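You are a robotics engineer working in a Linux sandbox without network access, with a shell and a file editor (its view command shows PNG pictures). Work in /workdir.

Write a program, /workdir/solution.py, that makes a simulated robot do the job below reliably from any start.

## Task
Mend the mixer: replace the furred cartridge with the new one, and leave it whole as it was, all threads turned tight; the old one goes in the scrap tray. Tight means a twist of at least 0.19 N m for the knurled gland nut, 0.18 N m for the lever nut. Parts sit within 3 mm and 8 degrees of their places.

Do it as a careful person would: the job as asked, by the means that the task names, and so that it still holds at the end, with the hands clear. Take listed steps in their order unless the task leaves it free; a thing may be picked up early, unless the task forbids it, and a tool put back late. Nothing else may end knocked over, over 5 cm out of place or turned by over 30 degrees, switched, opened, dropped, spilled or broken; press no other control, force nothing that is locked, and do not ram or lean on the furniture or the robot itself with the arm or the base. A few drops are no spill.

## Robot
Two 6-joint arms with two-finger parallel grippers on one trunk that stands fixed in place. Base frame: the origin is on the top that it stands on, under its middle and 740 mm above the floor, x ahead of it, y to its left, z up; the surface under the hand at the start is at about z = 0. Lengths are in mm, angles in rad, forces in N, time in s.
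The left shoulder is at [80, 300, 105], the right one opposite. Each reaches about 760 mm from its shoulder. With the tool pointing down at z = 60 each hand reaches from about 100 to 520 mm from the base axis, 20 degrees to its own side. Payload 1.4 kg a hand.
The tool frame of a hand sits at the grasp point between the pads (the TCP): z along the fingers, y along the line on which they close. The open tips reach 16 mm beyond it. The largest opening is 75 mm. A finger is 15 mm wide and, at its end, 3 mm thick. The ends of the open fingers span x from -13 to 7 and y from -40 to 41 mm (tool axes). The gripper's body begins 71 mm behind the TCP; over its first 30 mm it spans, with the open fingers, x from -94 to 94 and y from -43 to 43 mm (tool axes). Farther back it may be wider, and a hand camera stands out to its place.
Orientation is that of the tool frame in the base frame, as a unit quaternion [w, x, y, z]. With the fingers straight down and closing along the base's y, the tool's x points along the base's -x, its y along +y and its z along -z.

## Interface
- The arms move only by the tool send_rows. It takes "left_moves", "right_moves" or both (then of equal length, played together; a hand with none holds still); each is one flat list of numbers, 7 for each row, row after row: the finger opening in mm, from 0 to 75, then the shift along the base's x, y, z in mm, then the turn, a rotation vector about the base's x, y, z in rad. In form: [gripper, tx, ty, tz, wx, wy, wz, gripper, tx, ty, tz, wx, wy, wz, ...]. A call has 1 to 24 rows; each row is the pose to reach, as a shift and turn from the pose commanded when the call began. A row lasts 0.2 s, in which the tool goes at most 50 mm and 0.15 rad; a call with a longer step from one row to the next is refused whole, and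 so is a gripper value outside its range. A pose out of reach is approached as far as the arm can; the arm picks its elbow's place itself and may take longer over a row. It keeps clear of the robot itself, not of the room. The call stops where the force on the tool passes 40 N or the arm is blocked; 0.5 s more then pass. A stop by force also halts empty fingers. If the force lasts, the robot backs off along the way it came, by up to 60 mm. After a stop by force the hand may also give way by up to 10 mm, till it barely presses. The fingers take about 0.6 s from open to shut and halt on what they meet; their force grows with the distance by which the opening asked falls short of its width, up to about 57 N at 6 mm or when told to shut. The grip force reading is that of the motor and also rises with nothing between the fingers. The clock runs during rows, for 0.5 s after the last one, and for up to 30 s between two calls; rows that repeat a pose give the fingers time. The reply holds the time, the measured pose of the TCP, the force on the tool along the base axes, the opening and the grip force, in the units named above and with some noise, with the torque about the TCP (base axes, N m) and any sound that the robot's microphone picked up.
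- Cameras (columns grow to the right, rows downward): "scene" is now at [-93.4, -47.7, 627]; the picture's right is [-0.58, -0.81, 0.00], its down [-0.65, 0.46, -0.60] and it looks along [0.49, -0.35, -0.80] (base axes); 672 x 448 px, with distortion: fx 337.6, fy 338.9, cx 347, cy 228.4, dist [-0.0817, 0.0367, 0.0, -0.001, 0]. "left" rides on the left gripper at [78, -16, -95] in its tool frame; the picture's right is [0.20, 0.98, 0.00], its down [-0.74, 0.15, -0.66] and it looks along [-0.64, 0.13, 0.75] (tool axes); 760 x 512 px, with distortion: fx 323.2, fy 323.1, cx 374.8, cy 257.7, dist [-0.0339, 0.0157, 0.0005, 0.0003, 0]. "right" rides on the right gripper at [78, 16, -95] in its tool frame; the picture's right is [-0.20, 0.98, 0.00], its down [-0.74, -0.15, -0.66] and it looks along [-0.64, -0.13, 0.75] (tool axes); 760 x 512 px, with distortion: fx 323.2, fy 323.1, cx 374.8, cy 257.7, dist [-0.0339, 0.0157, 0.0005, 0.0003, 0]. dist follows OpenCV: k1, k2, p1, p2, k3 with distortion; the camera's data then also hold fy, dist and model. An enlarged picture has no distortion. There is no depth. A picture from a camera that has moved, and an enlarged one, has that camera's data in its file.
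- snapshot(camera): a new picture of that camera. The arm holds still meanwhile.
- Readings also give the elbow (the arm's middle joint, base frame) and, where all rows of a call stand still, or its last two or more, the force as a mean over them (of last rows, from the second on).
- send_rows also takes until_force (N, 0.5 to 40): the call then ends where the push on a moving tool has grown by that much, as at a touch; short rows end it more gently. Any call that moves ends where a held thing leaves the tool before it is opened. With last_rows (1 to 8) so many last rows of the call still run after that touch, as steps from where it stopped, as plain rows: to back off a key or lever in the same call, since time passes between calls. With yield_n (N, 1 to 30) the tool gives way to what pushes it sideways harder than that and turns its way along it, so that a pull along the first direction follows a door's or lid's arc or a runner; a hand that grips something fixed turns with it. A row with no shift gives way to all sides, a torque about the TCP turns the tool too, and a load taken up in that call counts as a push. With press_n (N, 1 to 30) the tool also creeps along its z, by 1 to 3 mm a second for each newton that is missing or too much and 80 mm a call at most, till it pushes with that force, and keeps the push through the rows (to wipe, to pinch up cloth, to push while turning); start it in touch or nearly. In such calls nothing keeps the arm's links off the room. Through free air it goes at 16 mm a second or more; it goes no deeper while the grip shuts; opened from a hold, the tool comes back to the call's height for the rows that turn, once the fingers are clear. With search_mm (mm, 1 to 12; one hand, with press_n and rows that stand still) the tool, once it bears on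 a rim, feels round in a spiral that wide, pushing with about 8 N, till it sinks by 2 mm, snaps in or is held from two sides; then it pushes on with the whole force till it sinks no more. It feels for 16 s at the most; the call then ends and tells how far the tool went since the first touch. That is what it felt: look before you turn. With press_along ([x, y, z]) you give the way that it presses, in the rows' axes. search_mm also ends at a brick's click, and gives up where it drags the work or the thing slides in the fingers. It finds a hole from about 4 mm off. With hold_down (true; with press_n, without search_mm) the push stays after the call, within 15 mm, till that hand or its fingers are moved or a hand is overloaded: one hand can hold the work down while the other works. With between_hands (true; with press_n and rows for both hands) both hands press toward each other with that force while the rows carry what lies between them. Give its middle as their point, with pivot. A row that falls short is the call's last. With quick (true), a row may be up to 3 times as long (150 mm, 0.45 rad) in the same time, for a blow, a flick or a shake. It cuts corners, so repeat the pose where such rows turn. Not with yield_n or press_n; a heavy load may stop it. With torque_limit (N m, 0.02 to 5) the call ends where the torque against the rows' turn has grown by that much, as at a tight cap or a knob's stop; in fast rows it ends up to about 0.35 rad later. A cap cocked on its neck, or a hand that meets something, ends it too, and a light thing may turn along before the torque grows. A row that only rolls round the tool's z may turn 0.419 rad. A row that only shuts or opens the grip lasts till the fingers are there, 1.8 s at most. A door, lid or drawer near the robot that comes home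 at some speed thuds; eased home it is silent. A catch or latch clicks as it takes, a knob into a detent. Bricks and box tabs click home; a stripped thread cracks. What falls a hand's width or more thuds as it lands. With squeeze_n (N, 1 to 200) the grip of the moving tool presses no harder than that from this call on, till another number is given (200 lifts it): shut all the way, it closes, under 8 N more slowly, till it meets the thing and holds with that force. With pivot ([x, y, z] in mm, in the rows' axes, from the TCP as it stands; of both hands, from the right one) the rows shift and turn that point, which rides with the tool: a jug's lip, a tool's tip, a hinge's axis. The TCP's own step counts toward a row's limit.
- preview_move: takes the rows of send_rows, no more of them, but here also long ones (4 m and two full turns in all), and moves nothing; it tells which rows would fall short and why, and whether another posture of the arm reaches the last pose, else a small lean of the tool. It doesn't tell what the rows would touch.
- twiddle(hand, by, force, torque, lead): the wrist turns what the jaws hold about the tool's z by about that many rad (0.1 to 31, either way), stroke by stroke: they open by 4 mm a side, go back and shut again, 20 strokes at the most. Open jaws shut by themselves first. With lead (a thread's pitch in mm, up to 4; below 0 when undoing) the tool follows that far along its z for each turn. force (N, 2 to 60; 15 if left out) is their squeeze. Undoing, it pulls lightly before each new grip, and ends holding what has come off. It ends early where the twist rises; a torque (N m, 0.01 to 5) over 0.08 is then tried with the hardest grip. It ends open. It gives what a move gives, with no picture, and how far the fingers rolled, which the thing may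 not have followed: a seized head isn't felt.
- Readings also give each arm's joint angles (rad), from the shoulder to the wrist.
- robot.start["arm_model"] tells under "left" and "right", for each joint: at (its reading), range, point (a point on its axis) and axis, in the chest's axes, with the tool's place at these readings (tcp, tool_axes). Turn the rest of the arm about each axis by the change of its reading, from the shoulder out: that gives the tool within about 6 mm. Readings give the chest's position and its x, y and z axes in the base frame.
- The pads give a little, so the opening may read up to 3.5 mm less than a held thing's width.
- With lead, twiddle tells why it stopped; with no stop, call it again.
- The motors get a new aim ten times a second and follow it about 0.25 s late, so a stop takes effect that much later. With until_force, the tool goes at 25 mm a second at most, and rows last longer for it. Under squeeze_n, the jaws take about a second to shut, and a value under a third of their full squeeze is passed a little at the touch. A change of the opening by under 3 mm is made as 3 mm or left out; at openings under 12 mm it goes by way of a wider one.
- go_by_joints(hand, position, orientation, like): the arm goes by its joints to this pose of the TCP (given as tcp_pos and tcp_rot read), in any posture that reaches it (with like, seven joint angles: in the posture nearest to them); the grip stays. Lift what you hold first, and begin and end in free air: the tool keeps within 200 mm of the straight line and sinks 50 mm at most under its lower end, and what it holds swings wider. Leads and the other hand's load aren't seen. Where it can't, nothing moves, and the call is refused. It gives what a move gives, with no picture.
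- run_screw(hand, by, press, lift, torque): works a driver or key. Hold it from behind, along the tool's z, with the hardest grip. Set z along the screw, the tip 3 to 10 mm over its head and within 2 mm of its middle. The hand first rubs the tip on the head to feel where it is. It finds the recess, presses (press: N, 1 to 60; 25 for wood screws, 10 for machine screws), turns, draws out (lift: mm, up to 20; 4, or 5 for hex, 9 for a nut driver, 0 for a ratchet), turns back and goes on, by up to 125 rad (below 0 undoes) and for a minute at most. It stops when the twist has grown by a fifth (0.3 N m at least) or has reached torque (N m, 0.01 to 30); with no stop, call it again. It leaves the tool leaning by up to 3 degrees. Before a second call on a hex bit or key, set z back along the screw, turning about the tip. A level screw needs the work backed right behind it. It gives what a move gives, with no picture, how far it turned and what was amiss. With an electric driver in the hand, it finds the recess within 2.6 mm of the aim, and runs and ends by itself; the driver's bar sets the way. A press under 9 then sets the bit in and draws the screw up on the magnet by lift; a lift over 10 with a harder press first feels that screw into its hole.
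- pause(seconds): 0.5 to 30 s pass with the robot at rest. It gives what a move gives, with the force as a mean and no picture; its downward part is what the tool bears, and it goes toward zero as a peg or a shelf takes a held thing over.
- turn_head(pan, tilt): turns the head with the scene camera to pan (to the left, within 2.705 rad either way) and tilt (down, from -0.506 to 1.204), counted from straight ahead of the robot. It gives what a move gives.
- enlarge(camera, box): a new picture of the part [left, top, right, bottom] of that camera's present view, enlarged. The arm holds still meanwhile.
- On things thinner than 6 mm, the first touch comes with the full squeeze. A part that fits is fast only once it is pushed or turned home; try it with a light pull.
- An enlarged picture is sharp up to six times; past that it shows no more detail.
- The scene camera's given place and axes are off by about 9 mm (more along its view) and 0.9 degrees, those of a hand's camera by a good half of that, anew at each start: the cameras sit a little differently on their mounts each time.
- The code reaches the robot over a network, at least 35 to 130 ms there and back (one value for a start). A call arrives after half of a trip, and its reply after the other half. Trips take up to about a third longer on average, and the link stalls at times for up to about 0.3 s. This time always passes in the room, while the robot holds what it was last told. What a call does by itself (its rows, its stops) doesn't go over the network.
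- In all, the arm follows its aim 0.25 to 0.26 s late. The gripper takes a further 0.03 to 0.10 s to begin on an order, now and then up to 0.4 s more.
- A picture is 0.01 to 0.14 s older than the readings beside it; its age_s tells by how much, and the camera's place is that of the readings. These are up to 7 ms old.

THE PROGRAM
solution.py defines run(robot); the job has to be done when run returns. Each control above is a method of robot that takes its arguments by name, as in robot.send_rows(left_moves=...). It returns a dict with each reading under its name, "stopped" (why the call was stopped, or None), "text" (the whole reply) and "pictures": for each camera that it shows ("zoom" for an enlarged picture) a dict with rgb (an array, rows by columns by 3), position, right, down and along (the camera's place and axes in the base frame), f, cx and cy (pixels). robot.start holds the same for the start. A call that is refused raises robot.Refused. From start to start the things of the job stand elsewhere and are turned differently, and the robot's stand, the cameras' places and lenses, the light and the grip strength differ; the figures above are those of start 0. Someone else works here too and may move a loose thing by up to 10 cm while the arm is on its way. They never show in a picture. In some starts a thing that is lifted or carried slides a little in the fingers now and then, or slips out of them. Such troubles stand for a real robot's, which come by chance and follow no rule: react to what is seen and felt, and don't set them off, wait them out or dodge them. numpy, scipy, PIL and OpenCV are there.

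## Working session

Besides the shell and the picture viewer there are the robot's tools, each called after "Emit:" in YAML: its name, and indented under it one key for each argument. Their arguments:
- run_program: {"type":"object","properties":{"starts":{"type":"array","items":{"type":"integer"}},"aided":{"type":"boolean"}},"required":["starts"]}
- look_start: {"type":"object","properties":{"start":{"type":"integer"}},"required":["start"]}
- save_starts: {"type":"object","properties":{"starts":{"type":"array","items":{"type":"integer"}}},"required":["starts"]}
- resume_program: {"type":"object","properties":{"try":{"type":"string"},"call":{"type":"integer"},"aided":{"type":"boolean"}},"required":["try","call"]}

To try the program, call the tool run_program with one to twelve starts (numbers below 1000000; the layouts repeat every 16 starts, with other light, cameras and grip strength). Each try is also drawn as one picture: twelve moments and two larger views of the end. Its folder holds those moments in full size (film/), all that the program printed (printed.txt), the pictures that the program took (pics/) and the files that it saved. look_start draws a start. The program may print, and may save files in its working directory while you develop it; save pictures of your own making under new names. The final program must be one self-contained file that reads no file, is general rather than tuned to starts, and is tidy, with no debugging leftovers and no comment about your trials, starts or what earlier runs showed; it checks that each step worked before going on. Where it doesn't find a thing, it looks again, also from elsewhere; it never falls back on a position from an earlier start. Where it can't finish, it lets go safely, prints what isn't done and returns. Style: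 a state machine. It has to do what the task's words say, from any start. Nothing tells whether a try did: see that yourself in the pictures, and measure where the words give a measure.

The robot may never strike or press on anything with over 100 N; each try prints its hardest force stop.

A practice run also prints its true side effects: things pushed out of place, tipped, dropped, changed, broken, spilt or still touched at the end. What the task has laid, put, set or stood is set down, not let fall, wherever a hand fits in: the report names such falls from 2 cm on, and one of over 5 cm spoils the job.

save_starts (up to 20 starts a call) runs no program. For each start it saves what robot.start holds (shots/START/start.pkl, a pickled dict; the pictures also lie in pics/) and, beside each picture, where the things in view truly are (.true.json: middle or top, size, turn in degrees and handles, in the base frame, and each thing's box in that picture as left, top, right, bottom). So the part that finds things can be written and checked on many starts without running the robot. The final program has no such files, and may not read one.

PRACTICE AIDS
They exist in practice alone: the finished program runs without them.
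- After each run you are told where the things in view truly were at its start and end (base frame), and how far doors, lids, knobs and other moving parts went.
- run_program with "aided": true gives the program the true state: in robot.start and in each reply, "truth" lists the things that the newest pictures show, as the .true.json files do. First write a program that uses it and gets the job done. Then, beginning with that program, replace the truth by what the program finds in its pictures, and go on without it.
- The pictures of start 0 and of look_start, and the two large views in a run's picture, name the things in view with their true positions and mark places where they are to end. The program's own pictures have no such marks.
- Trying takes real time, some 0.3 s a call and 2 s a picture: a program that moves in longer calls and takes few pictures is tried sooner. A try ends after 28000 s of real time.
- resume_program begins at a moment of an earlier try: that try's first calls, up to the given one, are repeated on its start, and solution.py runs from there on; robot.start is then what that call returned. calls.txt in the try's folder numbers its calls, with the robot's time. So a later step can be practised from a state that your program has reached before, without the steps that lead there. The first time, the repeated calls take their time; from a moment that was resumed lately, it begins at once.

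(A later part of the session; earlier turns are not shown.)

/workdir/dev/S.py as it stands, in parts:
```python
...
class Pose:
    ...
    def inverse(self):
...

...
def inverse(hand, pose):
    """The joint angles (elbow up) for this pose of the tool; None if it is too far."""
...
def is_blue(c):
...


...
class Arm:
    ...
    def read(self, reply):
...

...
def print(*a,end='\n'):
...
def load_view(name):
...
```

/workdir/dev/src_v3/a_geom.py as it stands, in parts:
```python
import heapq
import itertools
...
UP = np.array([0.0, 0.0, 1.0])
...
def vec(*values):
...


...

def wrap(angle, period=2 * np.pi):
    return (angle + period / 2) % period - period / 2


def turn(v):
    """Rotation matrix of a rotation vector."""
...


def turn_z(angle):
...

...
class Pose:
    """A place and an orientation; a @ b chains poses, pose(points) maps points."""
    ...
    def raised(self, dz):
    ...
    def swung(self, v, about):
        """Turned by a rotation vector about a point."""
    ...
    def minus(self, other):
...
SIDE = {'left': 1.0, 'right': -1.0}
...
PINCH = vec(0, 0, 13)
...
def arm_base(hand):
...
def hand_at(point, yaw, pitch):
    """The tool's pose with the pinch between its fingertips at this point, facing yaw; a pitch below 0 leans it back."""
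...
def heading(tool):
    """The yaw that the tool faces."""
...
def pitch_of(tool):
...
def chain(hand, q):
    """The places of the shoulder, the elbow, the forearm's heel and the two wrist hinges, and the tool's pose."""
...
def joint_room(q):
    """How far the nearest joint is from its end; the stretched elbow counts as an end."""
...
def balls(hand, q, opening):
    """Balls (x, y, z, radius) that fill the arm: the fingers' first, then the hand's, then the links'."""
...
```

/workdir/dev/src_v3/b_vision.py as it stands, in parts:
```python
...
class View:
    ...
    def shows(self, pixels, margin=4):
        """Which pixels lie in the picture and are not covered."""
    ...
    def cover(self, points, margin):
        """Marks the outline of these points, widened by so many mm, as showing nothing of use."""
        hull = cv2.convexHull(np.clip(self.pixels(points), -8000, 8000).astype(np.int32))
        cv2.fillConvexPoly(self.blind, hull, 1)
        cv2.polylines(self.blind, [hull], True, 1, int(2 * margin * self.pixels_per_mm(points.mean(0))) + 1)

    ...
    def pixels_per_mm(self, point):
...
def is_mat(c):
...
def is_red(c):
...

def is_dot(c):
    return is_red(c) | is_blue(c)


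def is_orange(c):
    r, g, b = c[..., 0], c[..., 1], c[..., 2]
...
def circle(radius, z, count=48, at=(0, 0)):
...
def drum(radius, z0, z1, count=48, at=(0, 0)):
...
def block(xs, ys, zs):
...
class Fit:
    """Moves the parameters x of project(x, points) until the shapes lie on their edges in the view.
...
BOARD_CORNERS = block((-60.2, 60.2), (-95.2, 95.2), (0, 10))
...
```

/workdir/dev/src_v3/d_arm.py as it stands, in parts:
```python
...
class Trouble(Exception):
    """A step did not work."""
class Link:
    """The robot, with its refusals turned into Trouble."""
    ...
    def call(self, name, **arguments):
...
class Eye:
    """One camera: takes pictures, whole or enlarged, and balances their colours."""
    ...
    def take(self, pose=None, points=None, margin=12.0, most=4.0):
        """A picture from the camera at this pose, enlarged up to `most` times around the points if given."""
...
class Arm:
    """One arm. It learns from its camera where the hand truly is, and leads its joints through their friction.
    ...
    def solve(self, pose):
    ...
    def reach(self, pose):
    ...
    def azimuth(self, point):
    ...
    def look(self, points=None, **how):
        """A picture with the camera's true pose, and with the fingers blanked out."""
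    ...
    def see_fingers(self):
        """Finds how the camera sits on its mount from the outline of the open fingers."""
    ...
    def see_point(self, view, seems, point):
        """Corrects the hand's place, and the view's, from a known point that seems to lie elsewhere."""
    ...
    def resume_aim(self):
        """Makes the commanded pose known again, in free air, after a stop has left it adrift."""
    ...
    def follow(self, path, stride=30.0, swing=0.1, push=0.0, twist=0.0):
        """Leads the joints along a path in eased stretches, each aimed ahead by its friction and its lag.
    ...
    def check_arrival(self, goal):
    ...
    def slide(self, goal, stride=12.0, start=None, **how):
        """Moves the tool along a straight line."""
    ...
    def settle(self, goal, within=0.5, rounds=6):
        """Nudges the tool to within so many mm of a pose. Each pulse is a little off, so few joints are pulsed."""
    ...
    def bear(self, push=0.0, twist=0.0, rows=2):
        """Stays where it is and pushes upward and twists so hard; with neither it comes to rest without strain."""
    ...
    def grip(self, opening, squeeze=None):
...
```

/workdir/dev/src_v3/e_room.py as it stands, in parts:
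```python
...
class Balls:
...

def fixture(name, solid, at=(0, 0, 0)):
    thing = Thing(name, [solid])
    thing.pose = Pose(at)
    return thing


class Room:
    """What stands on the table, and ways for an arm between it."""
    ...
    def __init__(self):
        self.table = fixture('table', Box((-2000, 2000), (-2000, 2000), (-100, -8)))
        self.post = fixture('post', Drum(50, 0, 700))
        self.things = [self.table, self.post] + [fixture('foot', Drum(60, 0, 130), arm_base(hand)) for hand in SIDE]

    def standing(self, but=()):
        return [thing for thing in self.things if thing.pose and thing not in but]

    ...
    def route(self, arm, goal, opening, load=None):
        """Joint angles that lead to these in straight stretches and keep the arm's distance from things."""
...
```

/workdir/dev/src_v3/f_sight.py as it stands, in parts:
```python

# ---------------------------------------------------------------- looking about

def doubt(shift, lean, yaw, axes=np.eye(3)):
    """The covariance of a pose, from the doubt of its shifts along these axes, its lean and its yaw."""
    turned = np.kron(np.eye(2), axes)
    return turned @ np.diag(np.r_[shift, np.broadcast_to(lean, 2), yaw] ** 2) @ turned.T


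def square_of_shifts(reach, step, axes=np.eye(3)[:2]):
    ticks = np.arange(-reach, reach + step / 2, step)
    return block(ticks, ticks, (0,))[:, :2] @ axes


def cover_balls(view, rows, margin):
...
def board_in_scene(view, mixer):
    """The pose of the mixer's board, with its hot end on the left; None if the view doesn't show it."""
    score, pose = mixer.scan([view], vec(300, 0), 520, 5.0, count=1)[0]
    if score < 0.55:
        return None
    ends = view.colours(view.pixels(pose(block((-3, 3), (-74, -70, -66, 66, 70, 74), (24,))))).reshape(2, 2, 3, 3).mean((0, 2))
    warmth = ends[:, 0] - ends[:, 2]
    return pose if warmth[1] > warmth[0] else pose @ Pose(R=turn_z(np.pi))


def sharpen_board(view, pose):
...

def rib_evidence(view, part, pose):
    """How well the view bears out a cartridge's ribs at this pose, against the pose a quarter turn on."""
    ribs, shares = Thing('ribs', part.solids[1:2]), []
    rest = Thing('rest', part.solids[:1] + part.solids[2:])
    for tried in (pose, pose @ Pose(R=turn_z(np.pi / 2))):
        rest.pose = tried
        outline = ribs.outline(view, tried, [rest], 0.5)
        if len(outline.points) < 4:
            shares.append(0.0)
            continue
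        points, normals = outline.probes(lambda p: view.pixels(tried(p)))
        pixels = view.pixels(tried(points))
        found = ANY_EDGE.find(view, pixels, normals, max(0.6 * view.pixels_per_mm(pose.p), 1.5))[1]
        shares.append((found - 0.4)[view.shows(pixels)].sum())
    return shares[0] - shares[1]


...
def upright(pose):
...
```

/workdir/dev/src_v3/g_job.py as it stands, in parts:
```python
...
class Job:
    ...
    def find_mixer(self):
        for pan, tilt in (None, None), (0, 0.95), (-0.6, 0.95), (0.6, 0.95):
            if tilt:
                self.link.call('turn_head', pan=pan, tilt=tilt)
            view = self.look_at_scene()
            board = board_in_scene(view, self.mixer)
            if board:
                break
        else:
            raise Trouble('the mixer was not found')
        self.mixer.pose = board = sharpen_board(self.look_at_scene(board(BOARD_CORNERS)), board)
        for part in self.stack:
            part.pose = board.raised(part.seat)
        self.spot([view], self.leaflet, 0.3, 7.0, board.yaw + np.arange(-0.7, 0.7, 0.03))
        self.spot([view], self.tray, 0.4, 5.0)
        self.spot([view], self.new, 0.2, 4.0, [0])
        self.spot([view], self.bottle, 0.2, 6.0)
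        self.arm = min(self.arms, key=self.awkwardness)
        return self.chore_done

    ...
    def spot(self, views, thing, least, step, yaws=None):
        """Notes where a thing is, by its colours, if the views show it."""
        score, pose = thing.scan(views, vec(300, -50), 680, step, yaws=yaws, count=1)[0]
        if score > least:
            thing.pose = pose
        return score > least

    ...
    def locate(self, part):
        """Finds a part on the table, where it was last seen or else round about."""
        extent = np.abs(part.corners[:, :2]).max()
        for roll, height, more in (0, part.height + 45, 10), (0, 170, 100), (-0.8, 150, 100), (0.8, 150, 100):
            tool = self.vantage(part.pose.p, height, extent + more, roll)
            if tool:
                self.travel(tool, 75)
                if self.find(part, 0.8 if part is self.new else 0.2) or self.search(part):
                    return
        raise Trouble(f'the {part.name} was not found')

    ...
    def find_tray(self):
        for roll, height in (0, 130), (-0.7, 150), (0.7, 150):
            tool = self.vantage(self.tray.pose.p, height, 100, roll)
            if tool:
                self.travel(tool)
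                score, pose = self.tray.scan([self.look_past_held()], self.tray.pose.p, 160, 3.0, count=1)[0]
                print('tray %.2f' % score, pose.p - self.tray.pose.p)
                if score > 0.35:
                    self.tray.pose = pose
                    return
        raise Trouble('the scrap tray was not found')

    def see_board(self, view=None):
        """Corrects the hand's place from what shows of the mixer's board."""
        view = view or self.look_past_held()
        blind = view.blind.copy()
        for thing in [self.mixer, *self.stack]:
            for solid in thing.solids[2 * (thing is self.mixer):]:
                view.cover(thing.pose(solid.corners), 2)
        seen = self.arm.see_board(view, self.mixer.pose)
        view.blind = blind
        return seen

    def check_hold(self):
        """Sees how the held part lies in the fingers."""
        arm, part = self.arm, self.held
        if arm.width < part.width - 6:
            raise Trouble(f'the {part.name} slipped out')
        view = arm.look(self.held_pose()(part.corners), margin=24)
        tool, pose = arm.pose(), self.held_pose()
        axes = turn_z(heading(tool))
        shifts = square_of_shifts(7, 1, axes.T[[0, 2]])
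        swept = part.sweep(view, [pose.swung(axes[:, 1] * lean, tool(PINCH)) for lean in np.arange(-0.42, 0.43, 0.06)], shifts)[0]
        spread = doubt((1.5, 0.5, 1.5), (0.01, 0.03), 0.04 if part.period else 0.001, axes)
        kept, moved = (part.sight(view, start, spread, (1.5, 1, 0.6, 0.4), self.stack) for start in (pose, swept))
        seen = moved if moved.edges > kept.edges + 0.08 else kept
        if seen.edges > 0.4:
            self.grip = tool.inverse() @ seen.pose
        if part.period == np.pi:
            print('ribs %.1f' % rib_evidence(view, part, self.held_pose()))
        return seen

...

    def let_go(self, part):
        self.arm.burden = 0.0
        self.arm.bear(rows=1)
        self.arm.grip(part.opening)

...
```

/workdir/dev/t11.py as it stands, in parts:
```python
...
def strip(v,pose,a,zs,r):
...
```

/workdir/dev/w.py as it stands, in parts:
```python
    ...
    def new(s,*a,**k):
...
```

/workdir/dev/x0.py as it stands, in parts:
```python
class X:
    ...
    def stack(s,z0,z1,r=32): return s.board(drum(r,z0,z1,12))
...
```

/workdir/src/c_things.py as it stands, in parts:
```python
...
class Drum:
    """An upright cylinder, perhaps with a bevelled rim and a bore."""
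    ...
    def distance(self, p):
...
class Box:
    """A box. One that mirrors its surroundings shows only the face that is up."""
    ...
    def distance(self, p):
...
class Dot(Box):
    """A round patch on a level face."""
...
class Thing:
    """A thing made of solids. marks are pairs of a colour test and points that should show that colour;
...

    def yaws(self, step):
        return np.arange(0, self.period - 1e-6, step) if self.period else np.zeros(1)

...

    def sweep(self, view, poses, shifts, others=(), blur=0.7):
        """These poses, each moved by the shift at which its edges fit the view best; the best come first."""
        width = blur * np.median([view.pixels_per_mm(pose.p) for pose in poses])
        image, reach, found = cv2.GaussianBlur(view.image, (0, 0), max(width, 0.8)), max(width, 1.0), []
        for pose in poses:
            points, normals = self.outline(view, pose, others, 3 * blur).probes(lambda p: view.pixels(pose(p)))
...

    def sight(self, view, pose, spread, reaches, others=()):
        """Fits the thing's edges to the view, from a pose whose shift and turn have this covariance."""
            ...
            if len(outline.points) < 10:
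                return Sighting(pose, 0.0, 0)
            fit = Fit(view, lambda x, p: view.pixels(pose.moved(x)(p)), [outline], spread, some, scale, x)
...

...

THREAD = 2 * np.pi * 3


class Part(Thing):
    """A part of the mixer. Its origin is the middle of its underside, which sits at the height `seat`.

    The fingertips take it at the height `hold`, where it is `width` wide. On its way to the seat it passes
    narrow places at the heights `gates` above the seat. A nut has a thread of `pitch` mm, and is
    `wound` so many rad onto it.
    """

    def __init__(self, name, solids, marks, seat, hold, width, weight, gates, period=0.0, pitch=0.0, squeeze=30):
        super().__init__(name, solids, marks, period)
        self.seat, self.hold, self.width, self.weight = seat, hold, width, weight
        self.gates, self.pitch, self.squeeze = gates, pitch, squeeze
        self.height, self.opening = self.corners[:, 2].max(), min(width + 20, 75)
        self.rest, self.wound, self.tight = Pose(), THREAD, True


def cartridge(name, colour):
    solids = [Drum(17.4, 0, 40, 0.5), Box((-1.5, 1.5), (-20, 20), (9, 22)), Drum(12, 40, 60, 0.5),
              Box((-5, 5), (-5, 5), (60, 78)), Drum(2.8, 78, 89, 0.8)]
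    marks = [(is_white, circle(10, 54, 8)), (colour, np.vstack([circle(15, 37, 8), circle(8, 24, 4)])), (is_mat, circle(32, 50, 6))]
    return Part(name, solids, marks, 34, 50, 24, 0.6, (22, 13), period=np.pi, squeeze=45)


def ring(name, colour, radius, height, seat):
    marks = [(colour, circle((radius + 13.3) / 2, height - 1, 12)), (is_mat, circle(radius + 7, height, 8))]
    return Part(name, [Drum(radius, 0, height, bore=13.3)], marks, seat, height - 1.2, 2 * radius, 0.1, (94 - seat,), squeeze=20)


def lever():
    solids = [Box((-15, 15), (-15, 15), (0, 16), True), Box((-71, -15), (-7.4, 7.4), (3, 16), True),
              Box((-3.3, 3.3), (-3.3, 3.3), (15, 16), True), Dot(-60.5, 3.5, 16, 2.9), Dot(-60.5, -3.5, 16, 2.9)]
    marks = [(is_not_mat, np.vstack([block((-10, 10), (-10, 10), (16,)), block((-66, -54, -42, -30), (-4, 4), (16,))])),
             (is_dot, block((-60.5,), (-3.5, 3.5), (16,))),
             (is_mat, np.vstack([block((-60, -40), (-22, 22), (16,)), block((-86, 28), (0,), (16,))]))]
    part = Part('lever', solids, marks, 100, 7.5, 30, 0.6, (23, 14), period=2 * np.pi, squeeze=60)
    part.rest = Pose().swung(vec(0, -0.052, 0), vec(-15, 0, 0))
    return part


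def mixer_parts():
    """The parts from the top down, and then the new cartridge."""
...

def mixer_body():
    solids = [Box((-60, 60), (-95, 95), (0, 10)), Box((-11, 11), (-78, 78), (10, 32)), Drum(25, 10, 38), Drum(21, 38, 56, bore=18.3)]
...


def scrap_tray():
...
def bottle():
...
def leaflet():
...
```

View /tmp/m.jpg

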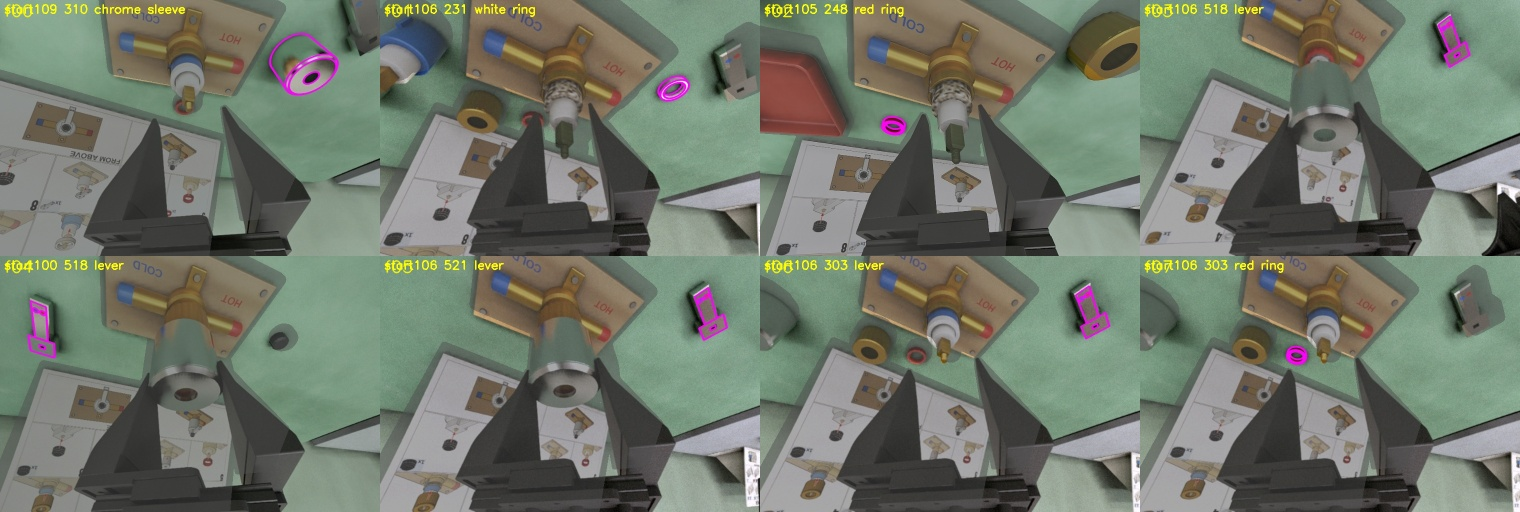

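```bash
cd /workdir && python3 - <<'E'
import re,glob,numpy as np
np.set_printoptions(precision=2,suppress=True)
F={};Sx={};H={}
for run in sorted(glob.glob('runs/027_start*')):
    try: tr=open(run+'/trace.txt').read()
    except Exception: continue
    for m in re.finditer(r'find (.*?) (True|False) .*? e(\S+) c(\S+)',tr): F.setdefault((m[1],m[2]),[]).append((float(m[3]),float(m[4])))
    for m in re.finditer(r'seat (.*?) \[([^\]]*)\] (\S+) spindle \[([^\]]*)\] (\S+)',tr): Sx.setdefault(m[1],[]).append((float(m[3]),float(m[5])))
    for m in re.finditer(r'hold (.*?) moved \[([^\]]*)\] e(\S+)',tr): H.setdefault(m[1],[]).append(float(m[3]))
for k,v in sorted(F.items()): v=np.array(v); print(k,len(v),np.sort(v[:,0])[[0,min(1,len(v)-1),len(v)//2,-1]],np.sort(v[:,1])[[0,min(1,len(v)-1),len(v)//2]])
for k,v in Sx.items(): v=np.array(v); print('seat',k,np.percentile(v[:,0],[0,50]),np.percentile(v[:,1],[0,50]))
for k,v in H.items(): print('hold',k,np.percentile(v,[0,10,50]))
E
cat > dev/t13.py <<'E'
import sys; sys.path.insert(0,'dev')
from t11 import *
r=[]
for run,n,pose in data:
    v=load_view(run+'/v%04d'%n); eye=pose.inverse()(v.pose.p); q=round(np.arctan2(eye[1],eye[0])/(np.pi/2))
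    c,ok=strip(v,pose,q*np.pi/2+np.arange(-.24,.25,.02),np.arange(7,21.),18.2); r.append((ok.mean(),(ok&is_blue(c)).mean()))
r=np.array(r); print(np.sort(r[:,0])[:12],np.sort(r[:,1])[:16],len(r))
E
python3 dev/t13.py
```

```text
('chrome sleeve', 'False') 16 [0.03 0.03 0.13 0.49] [0. 0. 1.]
('chrome sleeve', 'True') 27 [0.76 0.77 0.81 0.86] [0. 0. 1.]
('gland nut', 'False') 3 [0.04 0.05 0.05 0.19] [0.17 0.25 0.25]
('gland nut', 'True') 28 [0.62 0.64 0.69 0.73] [1. 1. 1.]
('lever', 'True') 27 [0.55 0.69 0.78 0.91] [0.67 0.75 1.  ]
('lever nut', 'False') 1 [0.01 0.01 0.01 0.01] [0. 0. 0.]
('lever nut', 'True') 27 [0.73 0.73 0.84 0.92] [0.62 0.75 1.  ]
('new cartridge', 'False') 6 [0.14 0.15 0.21 0.31] [0.38 0.38 0.5 ]
('new cartridge', 'True') 48 [0.59 0.6  0.75 0.86] [0.38 0.5  0.75]
('red ring', 'True') 27 [0.8  0.82 0.87 0.94] [1. 1. 1.]
('white ring', 'True') 27 [0.95 0.95 0.97 1.  ] [0.5  0.92 1.  ]
seat new cartridge [0.76 0.78] [0.76 0.78]
seat white ring [0.94 0.96] [0.65 0.74]
seat gland nut [0.62 0.69] [0.68 0.74]
seat red ring [0.79 0.82] [0.7  0.72]
seat chrome sleeve [0.79 0.83] [0.75 0.79]
seat lever [0.53 0.65] [0.35 0.5 ]
seat lever nut [0.8  0.84] [0. 0.]
hold lever nut [0.79 0.83 0.88]
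hold lever [0.54 0.61 0.69]
hold chrome sleeve [0.69 0.75 0.86]
hold red ring [0.79 0.81 0.86]
hold gland nut [0.68 0.7  0.74]
hold white ring [0.86 0.9  0.94]
hold furred cartridge [0.52 0.56 0.62]
hold new cartridge [0.58 0.61 0.65]
[0.02 1.   1.   1.   1.   1.   1.   1.   1.   1.   1.   1.  ] [0.   0.   0.   0.01 0.07 0.09 0.17 0.18 0.28 0.36 0.41 0.41 0.48 0.5  0.57 0.59] 54
```

```bash
cd /workdir && cat > dev/t13.py <<'E'
import sys; sys.path.insert(0,'dev')
from t11 import *
r=[]
for run,n,pose in data:
    v=load_view(run+'/v%04d'%n); eye=pose.inverse()(v.pose.p); q=round(np.arctan2(eye[1],eye[0])/(np.pi/2))
    c,ok=strip(v,pose,q*np.pi/2+np.arange(-.24,.25,.02),np.arange(7,21.),18.2)
    if ok.mean()>.9: r.append((np.percentile(c[...,2]/c[...,0],10),np.percentile(c[...,2]/c[...,1],10),*c.mean((0,1))))
r=np.array(r); print(r[np.argsort(r[:,0])][:6]); print(r[np.argsort(r[:,1])][:4])
E
python3 dev/t13.py
```

```text
[[  1.32   0.95  59.76  86.08  86.77]
 [  1.32   0.95  55.97  81.7   83.19]
 [  1.37   0.97  41.31  64.69  71.25]
 [  1.4    0.99  70.45 104.52 114.42]
 [  1.44   1.    76.97 115.45 122.74]
 [  1.45   1.07  80.63 115.11 132.58]]
[[  1.32   0.95  55.97  81.7   83.19]
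 [  1.32   0.95  59.76  86.08  86.77]
 [  1.37   0.97  41.31  64.69  71.25]
 [  1.4    0.99  70.45 104.52 114.42]]
```

```bash
cd /workdir && mv src/g_job.py dev/g_job_v3.py && cat > src/g_bench.py <<'E'


# ---------------------------------------------------------------- what is known, and what follows from it

TOP = 123.0          # height of the cartridge's stud when it is seated
SAFE = 95.0          # height at which the hand passes over loose parts
PITCHES = (-0.2, -0.3, -0.1, -0.4, -0.5, -0.6, -0.75, -0.9)
ROLLS = np.arange(-1.8, 1.81, 0.2)


def best_option(options, clearance, enough=22.0):
    """The merit and the choice of the best pair of a cost and a choice; merit is clearance less cost."""
    best = (-1000.0, None)
    for cost, choice in sorted(options, key=lambda option: option[0]):
        if enough - cost <= best[0]:
            break
        gap = clearance(choice)
        if gap > 2 and min(gap, enough) - cost > best[0]:
            best = (min(gap, enough) - cost, choice)
    return best


class Bench:
    """Where things are, and the choice of poses for the working arm.

    `stack` lists the parts on the mixer from the bottom up, and `wanted` those that it is to end with.
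    `grip` is the pose of the held part in the tool's frame. `free` tells for each of the table's `cells`
    how far it lies inside the bare mat.
    """

    def __init__(self, robot):
        self.link = Link(robot)
        self.arms = [Arm(self.link, hand) for hand in SIDE]
        self.mixer, self.tray, self.leaflet, self.bottle = mixer_body(), scrap_tray(), leaflet(), bottle()
        self.parts = mixer_parts()
        *self.stack, self.new = self.parts
        self.old, self.wanted = self.stack[0], [self.new, *self.stack[1:]]
        self.room = Room()
        self.room.things += [self.mixer, self.tray, self.leaflet, self.bottle, *self.parts]
        self.arm = self.held = self.grip = self.cells = self.free = None

    def held_pose(self):
        return self.arm.pose() @ self.grip

    def load(self):
        return self.held and (self.held, self.grip)

    def span(self):
        return self.arm.width if self.held else 75

    def near(self, part, radius=130):
        """The other parts round a part, and the mixer's body if it is there."""
        return [thing for thing in [self.mixer, *self.parts]
                if thing is not part and thing.pose and apart(thing.pose.p, part.pose.p) < radius]

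    def seat(self, part):
        """Where a part belongs; what goes on the spindle goes where the spindle is."""
        board = self.mixer.pose
        if part is self.new or part.pitch > 1 or self.new not in self.stack:
            return board.raised(part.seat)
        axis = self.new.pose([0, 0, part.seat - self.new.seat])
        return Pose([*axis[:2], part.seat], turn_z(board.yaw + part.period / (2 * np.pi) * wrap(self.new.pose.yaw - board.yaw, np.pi)))

    def floor_under(self, point):
        """The point below this one on the table or on the mixer's board."""
        on_board = self.mixer.solids[0].distance(self.mixer.pose.inverse()(point) * [1, 1, 0] + 5 * UP) < 0
        return point * [1, 1, 0] + 10 * on_board * UP

    def tray_places(self):
        middle = self.tray.pose.p * [1, 1, 0] + 4 * UP
        return [Pose(middle + self.tray.pose.R @ shift) for shift in [np.zeros(3), *block((-18, 18), (-18, 18), (0,))]]

    def clear_height(self, part):
        """How far a part rises from its seat to be clear of what is left of the mixer."""
        return 10 + (56 if part in (self.old, self.new) else TOP) - part.seat

    def hover_height(self, part):
        return max(part.pose.p[2] + part.height, TOP * (part in self.stack)) + 16

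    def facing(self, part, tool=None):
        """The yaw of the hand, within half a turn of the line between the arm's foot and a part."""
        ahead = self.arm.azimuth(part.pose.p)
        return ahead + wrap(heading(tool or self.arm.pose()) - ahead)

    def awkwardness(self, arm):
        base = arm_base(arm.hand)
        cost = abs(apart(self.mixer.pose.p, base) - 330)
        cost += sum(0.5 * max(apart(thing.pose.p, base) - 480, 0) for thing in (self.tray, self.new) if thing.pose)
        return cost + (100 if self.leaflet.pose and self.leaflet.distance(base) < 200 else 0)

    def is_free(self, tool):
        away = apart(tool.p, arm_base(self.arm.hand)) > 175
        return away and self.room.clearance(self.arm, [tool], self.span(), load=self.load()) > 15

    def vantage(self, point, height, extent, roll=0.0):
        """A free pose from which the hand's camera sees the table so far round this point, or as much as it can."""
        yaw, best = self.arm.azimuth(point) + roll, max(extent - 65 + 0.23 * height, 0)
        tools = (hand_at(point * [1, 1, 0] + turn_z(yaw) @ vec(-back, 0, height), yaw, pitch)
                 for back in best + vec(0, -25, 35, -50, 80, -75, 140, 210) for pitch in (-0.2, -0.3, -0.45))
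        return next(filter(self.is_free, tools), None)

    def lookout(self, aside):
        """A free pose high above the table, turned so far from the mixer toward the arm's own side."""
        yaw = self.arm.azimuth(self.mixer.pose.p) + SIDE[self.arm.hand] * aside
        tools = (hand_at(arm_base(self.arm.hand) + turn_z(yaw) @ vec(out, 0, height), yaw, pitch)
                 for out, height, pitch in ((215, 190, -0.22), (215, 190, -0.35), (235, 220, -0.5)))
        return next(filter(self.is_free, tools), None)

    def choose_hand(self, part, places, grip, but):
        """The merit of the best way to set a part, held so, at one of these places, and the part's pose then.

        On the mixer a round part is turned as it was, if the hand can do that."""
        on_mixer = self.mixer in but
        rises = (0, max(self.clear_height(part), TOP + 16 - part.seat - part.hold)) if on_mixer else (0, 45, SAFE)
        facing, options = heading(grip.inverse()), []
        for index, place in enumerate(places):
            ahead = self.arm.azimuth(place.p)
            exact = on_mixer and not part.pitch
            yaws = [(0, place.yaw + yaw) for yaw in part.twins()] * exact
            yaws += [(6 * exact, yaw) for yaw in ahead + ROLLS - facing] * (not (exact and part.period))
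            options += [(cost + 4 * abs(wrap(yaw + facing - ahead)) + 3 * (index > 0), Pose(place.p, turn_z(yaw))) for cost, yaw in yaws]

        def clearance(pose):
            tool = pose @ grip.inverse()
            return self.room.clearance(self.arm, [tool.raised(rise) for rise in rises], part.opening, [part, *but], 0.03)

        return best_option(options, clearance)

    def place_for(self, places, but):
        pose = self.choose_hand(self.held, places, self.grip, but)[1]
        if not pose:
            raise Trouble(f'the {self.held.name}, as it is held, cannot be brought to its place')
        return pose

    def choose_grasp(self, part, places=()):
        """The yaw and pitch for taking a part so that it can be lifted clear and, if possible, set at one of these places."""
        on_mixer = part in self.stack
        but = [self.mixer, *self.stack] if on_mixer else [part]
        rise = max(self.clear_height(part) * on_mixer, self.hover_height(part) - part.pose.p[2] - part.hold, 30)
        pinch = part.pose(UP * part.hold)
        ahead = self.arm.azimuth(pinch)
        rolls = wrap(part.pose.yaw - ahead + vec(0, np.pi)) if part.period > np.pi else ROLLS
        lean = self.turning_pitch(part) if part.pitch and on_mixer else PITCHES[0]
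        options = [(4 * abs(roll) + 25 * abs(pitch - lean), (ahead + roll, pitch)) for roll in rolls for pitch in PITCHES]

        def clearance(grasp):
            tool = hand_at(pinch, *grasp)
            here = self.room.clearance(self.arm, [tool, tool.raised(rise)], part.opening, but)
            if here < 0 or not places:
                return here
            there = [self.tray] if part is self.old else [self.mixer, *self.stack]
            return min(here, self.choose_hand(part, places, tool.inverse() @ part.pose, there)[0] + 3)

        grasp = best_option(options, clearance)[1]
        if not (grasp or places):
            raise Trouble(f'the hand cannot get at the {part.name}')
        return grasp or self.choose_grasp(part)

    def arc(self, nut, pitch, yaw):
        """The range of yaws round this one in which the hand can turn a nut."""
        pinch, ends = self.mixer.pose(UP * (nut.seat + nut.hold)), [yaw, yaw]

        def is_free(yaw):
            tools = [hand_at(pinch + UP * dz, yaw, pitch) for dz in (-1, 5)]
            return self.room.clearance(self.arm, tools, nut.opening, [self.mixer, *self.stack], 0.08) > 15

        for i, step in enumerate((-0.1, 0.1)):
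            while abs(ends[i] - self.arm.azimuth(pinch)) < 2.5 and is_free(ends[i] + step):
                ends[i] += step
        return ends

    def turning_pitch(self, nut):
        """The pitch of the hand that gives long strokes at a nut."""
        ahead = self.arm.azimuth(self.mixer.pose.p)
        return max((-0.2, -0.3, -0.4), key=lambda pitch: np.ptp(self.arc(nut, pitch, ahead)) + 3 * pitch)

    def parking_place(self, part):
        """A free place on the mat, near the mixer and well apart from everything else."""
        cells, free = self.cells[::2, ::2].reshape(-1, 3), self.free[::2, ::2].ravel()
        middle = part.corners.mean(0) * [1, 1, 0] * (part.period > np.pi)
        radius, out = apart(part.corners, middle).max(), apart(cells, arm_base(self.arm.hand))
        gap = np.min([thing.distance(cells + 8 * UP) - 25 * (thing in (self.new, self.bottle, self.room.post))
                      for thing in self.room.standing([self.room.table])], axis=0) - radius
        cost = apart(cells, self.mixer.pose.p) + 4 * np.maximum(55 - gap, 0)
        cost += 2 * np.maximum(np.abs(out - 320) - 55, 0) + 4 * np.maximum(130 - cells[:, 0], 0)
        usable = np.flatnonzero((free > radius + 14) & (gap > 22) & (out > 190) & (out < 460))
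        for index in usable[np.argsort(cost[usable])][:400:2]:
            yaw = self.arm.azimuth(cells[index]) - heading(self.grip.inverse())
            merit, pose = self.choose_hand(part, [Pose(cells[index] - turn_z(yaw) @ middle)], self.grip, [])
            if merit > 12:
                return pose
        raise Trouble(f'there is no place for the {part.name}')
E
cat > src/h_watch.py <<'E'


# ---------------------------------------------------------------- going to look

class Watch(Bench):
    """Takes the hand through free air, and keeps what is known up to date from the cameras."""

    def __init__(self, robot):
        super().__init__(robot)
        self.scene = Eye(self.link, 'scene')

    def withdraw(self, level):
        """Raises the hand straight, as far as it can go, till it and what it holds are at this level."""
        arm = self.arm
        lowest = self.held_pose().p[2] if self.held else arm.pinch()[2]
        for height in np.arange(level - lowest, 8, -8):
            if joint_room(arm.solve(arm.pose().raised(height))) > 0.03:
                arm.rise(height)
                break

    def travel(self, tool, opening=75.0):
        """Takes the hand to a pose; unless it holds a part, it opens so far on the way."""
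        arm = self.arm
        if apart(tool.p, arm.pose().p) > 70:
            self.withdraw(SAFE)
        arm.opening = arm.opening if self.held else opening
        arm.follow(self.room.route(arm, arm.reach(tool), max(arm.opening, arm.width), self.load()))
        arm.check_arrival(tool)

    def visit(self, tools):
        """Takes the hand to each of these poses that exists, in turn."""
        for tool in filter(None, tools):
            self.travel(tool)
            yield tool

    def tour(self, point):
        """Takes the hand to see a point's surroundings from several sides, and then the whole table."""
        yield from self.visit(self.vantage(point, height, 100, roll) for roll, height in ((0, 150), (-0.8, 150), (0.8, 150)))
        yield from self.visit(map(self.lookout, (-1.1, -0.3, 0.6, 1.5)))

    def look_at_scene(self, points=None, pan=None):
        if pan is not None:
            self.link.call('turn_head', pan=pan, tilt=0.95)
        view = self.scene.take(None, points, margin=20)
        for arm in self.arms:
            cover_balls(view, arm.balls(), 8)
        return view

    def look_past_held(self):
        view = self.arm.look()
        if self.held:
            view.cover(self.held_pose()(self.held.corners), 3)
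        return view

    def look_for_strangers(self, margin):
        """A picture with all known things but the board blanked out, and the cells at which it shows no mat."""
        view = self.look_past_held()
        for thing in self.room.standing([self.room.table]):
            for solid in thing.solids[thing is self.mixer:]:
                view.cover(thing.pose(solid.corners), margin)
        pixels = view.pixels(self.cells + 6 * UP)
        return view, view.shows(pixels) & ~is_mat(view.colours(pixels))

    def is_crowded(self, point):
        """Whether something has come onto the mat near this point; its place no longer counts as free."""
        strange = self.look_for_strangers(10)[1] & (self.free > 15) & (apart(self.cells, point) < 75)
        print('strange', strange.sum())
        if strange.sum() < 4:
            return False
        self.free = np.minimum(self.free, spacing(~strange) - 20)
        return True

    def spot(self, views, thing, least, step, yaws=None):
        """Notes where a thing is, by its colours, if the views show it."""
        score, pose = thing.scan(views, vec(300, -50), 680, step, yaws)
        if score > least:
            thing.pose = pose
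        return score > least

    def map_table(self, views):
        """Notes where the views show bare mat."""
        ticks = np.arange(-600, 601, CELL)
        self.cells = (arm_base(self.arm.hand) + block(ticks, ticks, (0,))).reshape(len(ticks), -1, 3)
        mat = np.any([view.shows(view.pixels(self.cells)) & is_mat(view.colours(view.pixels(self.cells))) for view in views], axis=0)
        if self.leaflet.pose:
            mat &= self.leaflet.pose.inverse()(self.cells)[..., 0] < 60
        mat = cv2.medianBlur(mat.astype(np.uint8), 3) > 0
        self.free = spacing(mat) - spacing(~mat)

    def find(self, part, swing=0.1, reach=9.0):
        """Whether an enlarged picture shows a part on the table about where it is thought to be; notes its pose."""
        view = self.arm.look(part.pose(part.corners), margin=40)
        seen = standing(view, part, part.pose, self.near(part), reach, swing)
        if not part.is_borne_out(view, seen):
            return False
        crosswise = part is self.new and ribs_lie_crosswise(view, seen.pose)
        part.pose = seen.pose @ Pose(R=turn_z(np.pi / 2 * crosswise))
        return True

    def look_up(self, part):
        """Goes to see a part at its place on the table."""
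        height, extent = max(part.height + 45, SAFE), np.abs(part.corners[:, :2]).max() + 10
        tools = (self.vantage(part.pose.p, height, extent, roll) for roll in (0, -0.8, 0.8))
        return next(self.visit(tools), None) and self.find(part, part.swing, 18.0)

    def locate(self, part):
        """Finds a part on the table, where it was last seen or else anywhere."""
        if not self.look_up(part):
            self.search(part, part.pose.yaw + np.arange(-0.2, 0.21, 0.05))

    def search(self, part, yaws):
        """Looks for a part, turned to one of these yaws if that shows, among what is strange on the table."""
        last = part.pose
        tiles = [self.floor_under(tile) for tile in last.p + square_of_shifts(600, 40)]
        rests = [Pose(R=turn_z(yaw)) @ part.rest for yaw in (yaws if part.period > np.pi else [last.yaw])]
        try:
            for _ in itertools.chain([None], self.tour(last.p)):
                part.pose = None
                view, strange = self.look_for_strangers(6)
                strange = self.cells[strange & (self.free > -40)]
                poses = [rest.moved(tile) for tile in tiles if (apart(strange, tile) < 45).sum() > 2 for rest in rests]
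                for part.pose in distinct(part.sweep(view, poses, square_of_shifts(22, 2), blur=1.5), 15)[:3]:
                    if self.find(part, part.swing) and self.look_up(part):
                        last = part.pose
                        return
                part.pose = last
        finally:
            part.pose = last
        raise Trouble(f'the {part.name} was not found')

    def find_on_mixer(self, part):
        """Whether a part that has slipped is caught on the mixer; notes its pose."""
        seat, rise = self.seat(part), self.clear_height(part)
        self.travel(hand_at(seat.p * [1, 1, 0] + UP * (TOP + 35), self.facing(part), -0.3))
        self.see_board()
        view = self.arm.look(seat(np.vstack([part.corners, part.corners + UP * rise])))
        upright_there = Pose(seat.p, turn_z(part.pose.yaw))
        leans = [upright_there.swung(lean, seat(UP * part.hold)) for lean in square_of_shifts(0.3, 0.1)]
        shifts = block((-1.5, 0, 1.5), (-1.5, 0, 1.5), np.arange(0, rise - 5, 1.0))
        others = [self.mixer, *self.stack]
        seen = max((part.sight(view, start, doubt((1.5, 1.5, 1.5), 0.04, 0.05), (1.5, 1, 0.6, 0.4), others)
                    for start in part.sweep(view, leans, shifts, others)[:3]), key=lambda sighting: sighting.edges)
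        print('on mixer', '%.2f' % seen.edges, seen.pose.minus(seat))
        if seen.edges > 0.55:
            part.pose = upright(seen.pose)
        return seen.edges > 0.55

    def see_tray(self):
        """Notes the tray's place if the hand's camera shows it; returns that view."""
        view = self.look_past_held()
        score, pose = self.tray.scan([view], self.tray.pose.p, 240, 3.0)
        print('tray %.2f' % score, pose.p - self.tray.pose.p)
        if score < 0.35:
            return None
        self.tray.pose = pose
        return view

    def find_tray(self):
        for _ in self.tour(self.tray.pose.p):
            view = self.see_tray()
            if view:
                return view
        raise Trouble('the scrap tray was not found')

    def tray_is_filled(self):
        view = self.find_tray()
        pixels = view.pixels(self.tray.pose(square_of_shifts(40, 4) + 10 * UP))
        print('filled %.2f' % (view.shows(pixels) & ~is_red(view.colours(pixels))).mean())
        return (view.shows(pixels) & ~is_red(view.colours(pixels))).mean() > 0.12

    def see_board(self, view=None):
        """Corrects the hand's place from what shows of the mixer's board."""
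        view = view or self.look_past_held()
        blind = view.blind.copy()
        for thing in [self.mixer, *self.stack]:
            for solid in thing.solids[2 * (thing is self.mixer):]:
                view.cover(thing.pose(solid.corners), 2)
        seen = self.arm.see_board(view, self.mixer.pose)
        view.blind = blind
        return seen

    def check_hold(self):
        """Sees how the held part lies in the fingers; tells whether that shows."""
        arm, part = self.arm, self.held
        if arm.is_empty():
            raise Trouble(f'the {part.name} slipped out')
        view = arm.look(self.held_pose()(part.corners), margin=30)
        tool, pose = arm.pose(), self.held_pose()
        axes = turn_z(heading(tool))
        leans = [pose.swung(axes[:, 1] * lean, tool(PINCH)) for lean in np.arange(-0.42, 0.43, 0.06)]
        swept = part.sweep(view, leans, block(np.arange(-7, 8), (0,), np.arange(-16, 8)) @ axes.T)[0]
        spread = doubt((1.5, 0.5, 1.5), (0.01, 0.03), 0.04 if part.period else 0.001, axes)
        kept, moved = (part.sight(view, start, spread, (1.5, 1, 0.6, 0.4), self.stack) for start in (pose, swept))
        seen = moved if moved.edges > kept.edges + 0.08 else kept
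        if seen.edges > 0.4:
            self.grip = tool.inverse() @ seen.pose
        return seen.edges > 0.4
E
cat > src/i_hands.py <<'E'


# ---------------------------------------------------------------- handling the parts

class Hands(Watch):
    """The motions that touch a part."""

    def approach(self, part, yaw, pitch):
        """Brings the open fingers round a part, looking at it from above and from close by."""
        arm = self.arm
        self.travel(hand_at(np.r_[part.pose.p[:2], self.hover_height(part)], yaw, pitch), part.opening)
        for close in (False, True):
            if part in self.stack:
                self.see_board()
            elif not self.find(part, reach=6.0 if close else 10.0):
                raise Trouble(f'the {part.name} is not where it was')
            if part.period > np.pi:
                yaw += wrap(part.pose.yaw - yaw, np.pi)
            tool = hand_at(part.pose(UP * part.hold), yaw, pitch)
            if not close:
                arm.settle(tool.raised(arm.pose().p[2] - tool.p[2]), 2.0, 3)
                arm.slide(tool)
        arm.settle(tool, 0.7)

    def close_on(self, part):
        arm = self.arm
        if abs(arm.grip(0, part.squeeze) - part.width + 1) > 3.5:
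            raise Trouble(f'the fingers missed the {part.name}')
        across = arm.pose().R[:, 1]
        self.grip = arm.pose().inverse() @ part.pose.moved(across * (across @ (arm.pinch() - part.pose(UP * part.hold))))

    def take_up(self, part):
        self.held, self.arm.burden, part.pose = part, part.weight, None
        self.stack = [other for other in self.stack if other is not part]

    def give_over(self, pose):
        """Notes that the held part now stands by itself, at this pose."""
        self.held.pose, self.held, self.arm.burden = pose, None, 0.0

    def let_go(self, part):
        self.arm.bear(rows=1)
        self.arm.grip(part.opening)

    def back_off(self, part):
        self.arm.rise(self.hover_height(part) - 2 - self.arm.pinch()[2])

    def pull(self, part, most):
        """Pulls at the top part, harder by steps up to so many N, and takes it up if it comes."""
        arm, start = self.arm, self.arm.pose()
        push = done = 0.0
        while push <= most:
            arm.slide(start.raised(done + 7), 8, push=push + part.weight)
            gained, done = arm.pose().p[2] - start.p[2] - done, arm.pose().p[2] - start.p[2]
            if done > 4.5 + push / 2 and (arm.force[2] > -8 or done > part.gates[-1] + 3):
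                self.take_up(part)
                return True
            push += 3.0 * (gained < 2)
        arm.bear()
        return False

    def yaws_to(self, nut, yaw):
        return np.linspace(self.facing(nut), yaw, int(abs(yaw - self.facing(nut)) / 0.1) + 2)[1:]

    def swing(self, nut, yaw, pitch):
        """Swings the open hand round a nut to this yaw."""
        tools = [hand_at(nut.pose(UP * nut.hold), y, pitch) for y in self.yaws_to(nut, yaw)]
        self.arm.follow([self.arm.reach(tool) for tool in tools], swing=0.24)
        return tools[-1]

    def regrip(self, nut, yaw, pitch):
        self.let_go(nut)
        tool = self.swing(nut, yaw, pitch)
        self.see_board()
        self.arm.settle(tool, 1.2, 4)
        self.close_on(nut)

    def screw(self, nut, yaw, push, lead=1.0):
        """Turns the gripped nut till the hand faces this yaw, following its thread."""
        arm, first = self.arm, self.facing(nut)
        angles = self.yaws_to(nut, yaw) - self.facing(nut, nut.pose @ self.grip.inverse())
        poses = [nut.pose.moved(vec(0, 0, max(lead * nut.pitch * angle / (2 * np.pi), nut.seat - nut.pose.p[2]), 0, 0, angle))
                 for angle in angles]
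        arm.follow([arm.reach(pose @ self.grip.inverse()) for pose in poses], swing=0.12, push=push)
        nut.pose, nut.wound = poses[-1], nut.wound + first - self.facing(nut)

    def hold_over(self, place, height):
        """The pose of the tool that holds the part so far above a place."""
        return (place @ self.grip.inverse()).raised(height)

    def pass_gate(self, seat, gate):
        """Lowers the held part through a narrow place, trying round about if it lands on the rim."""
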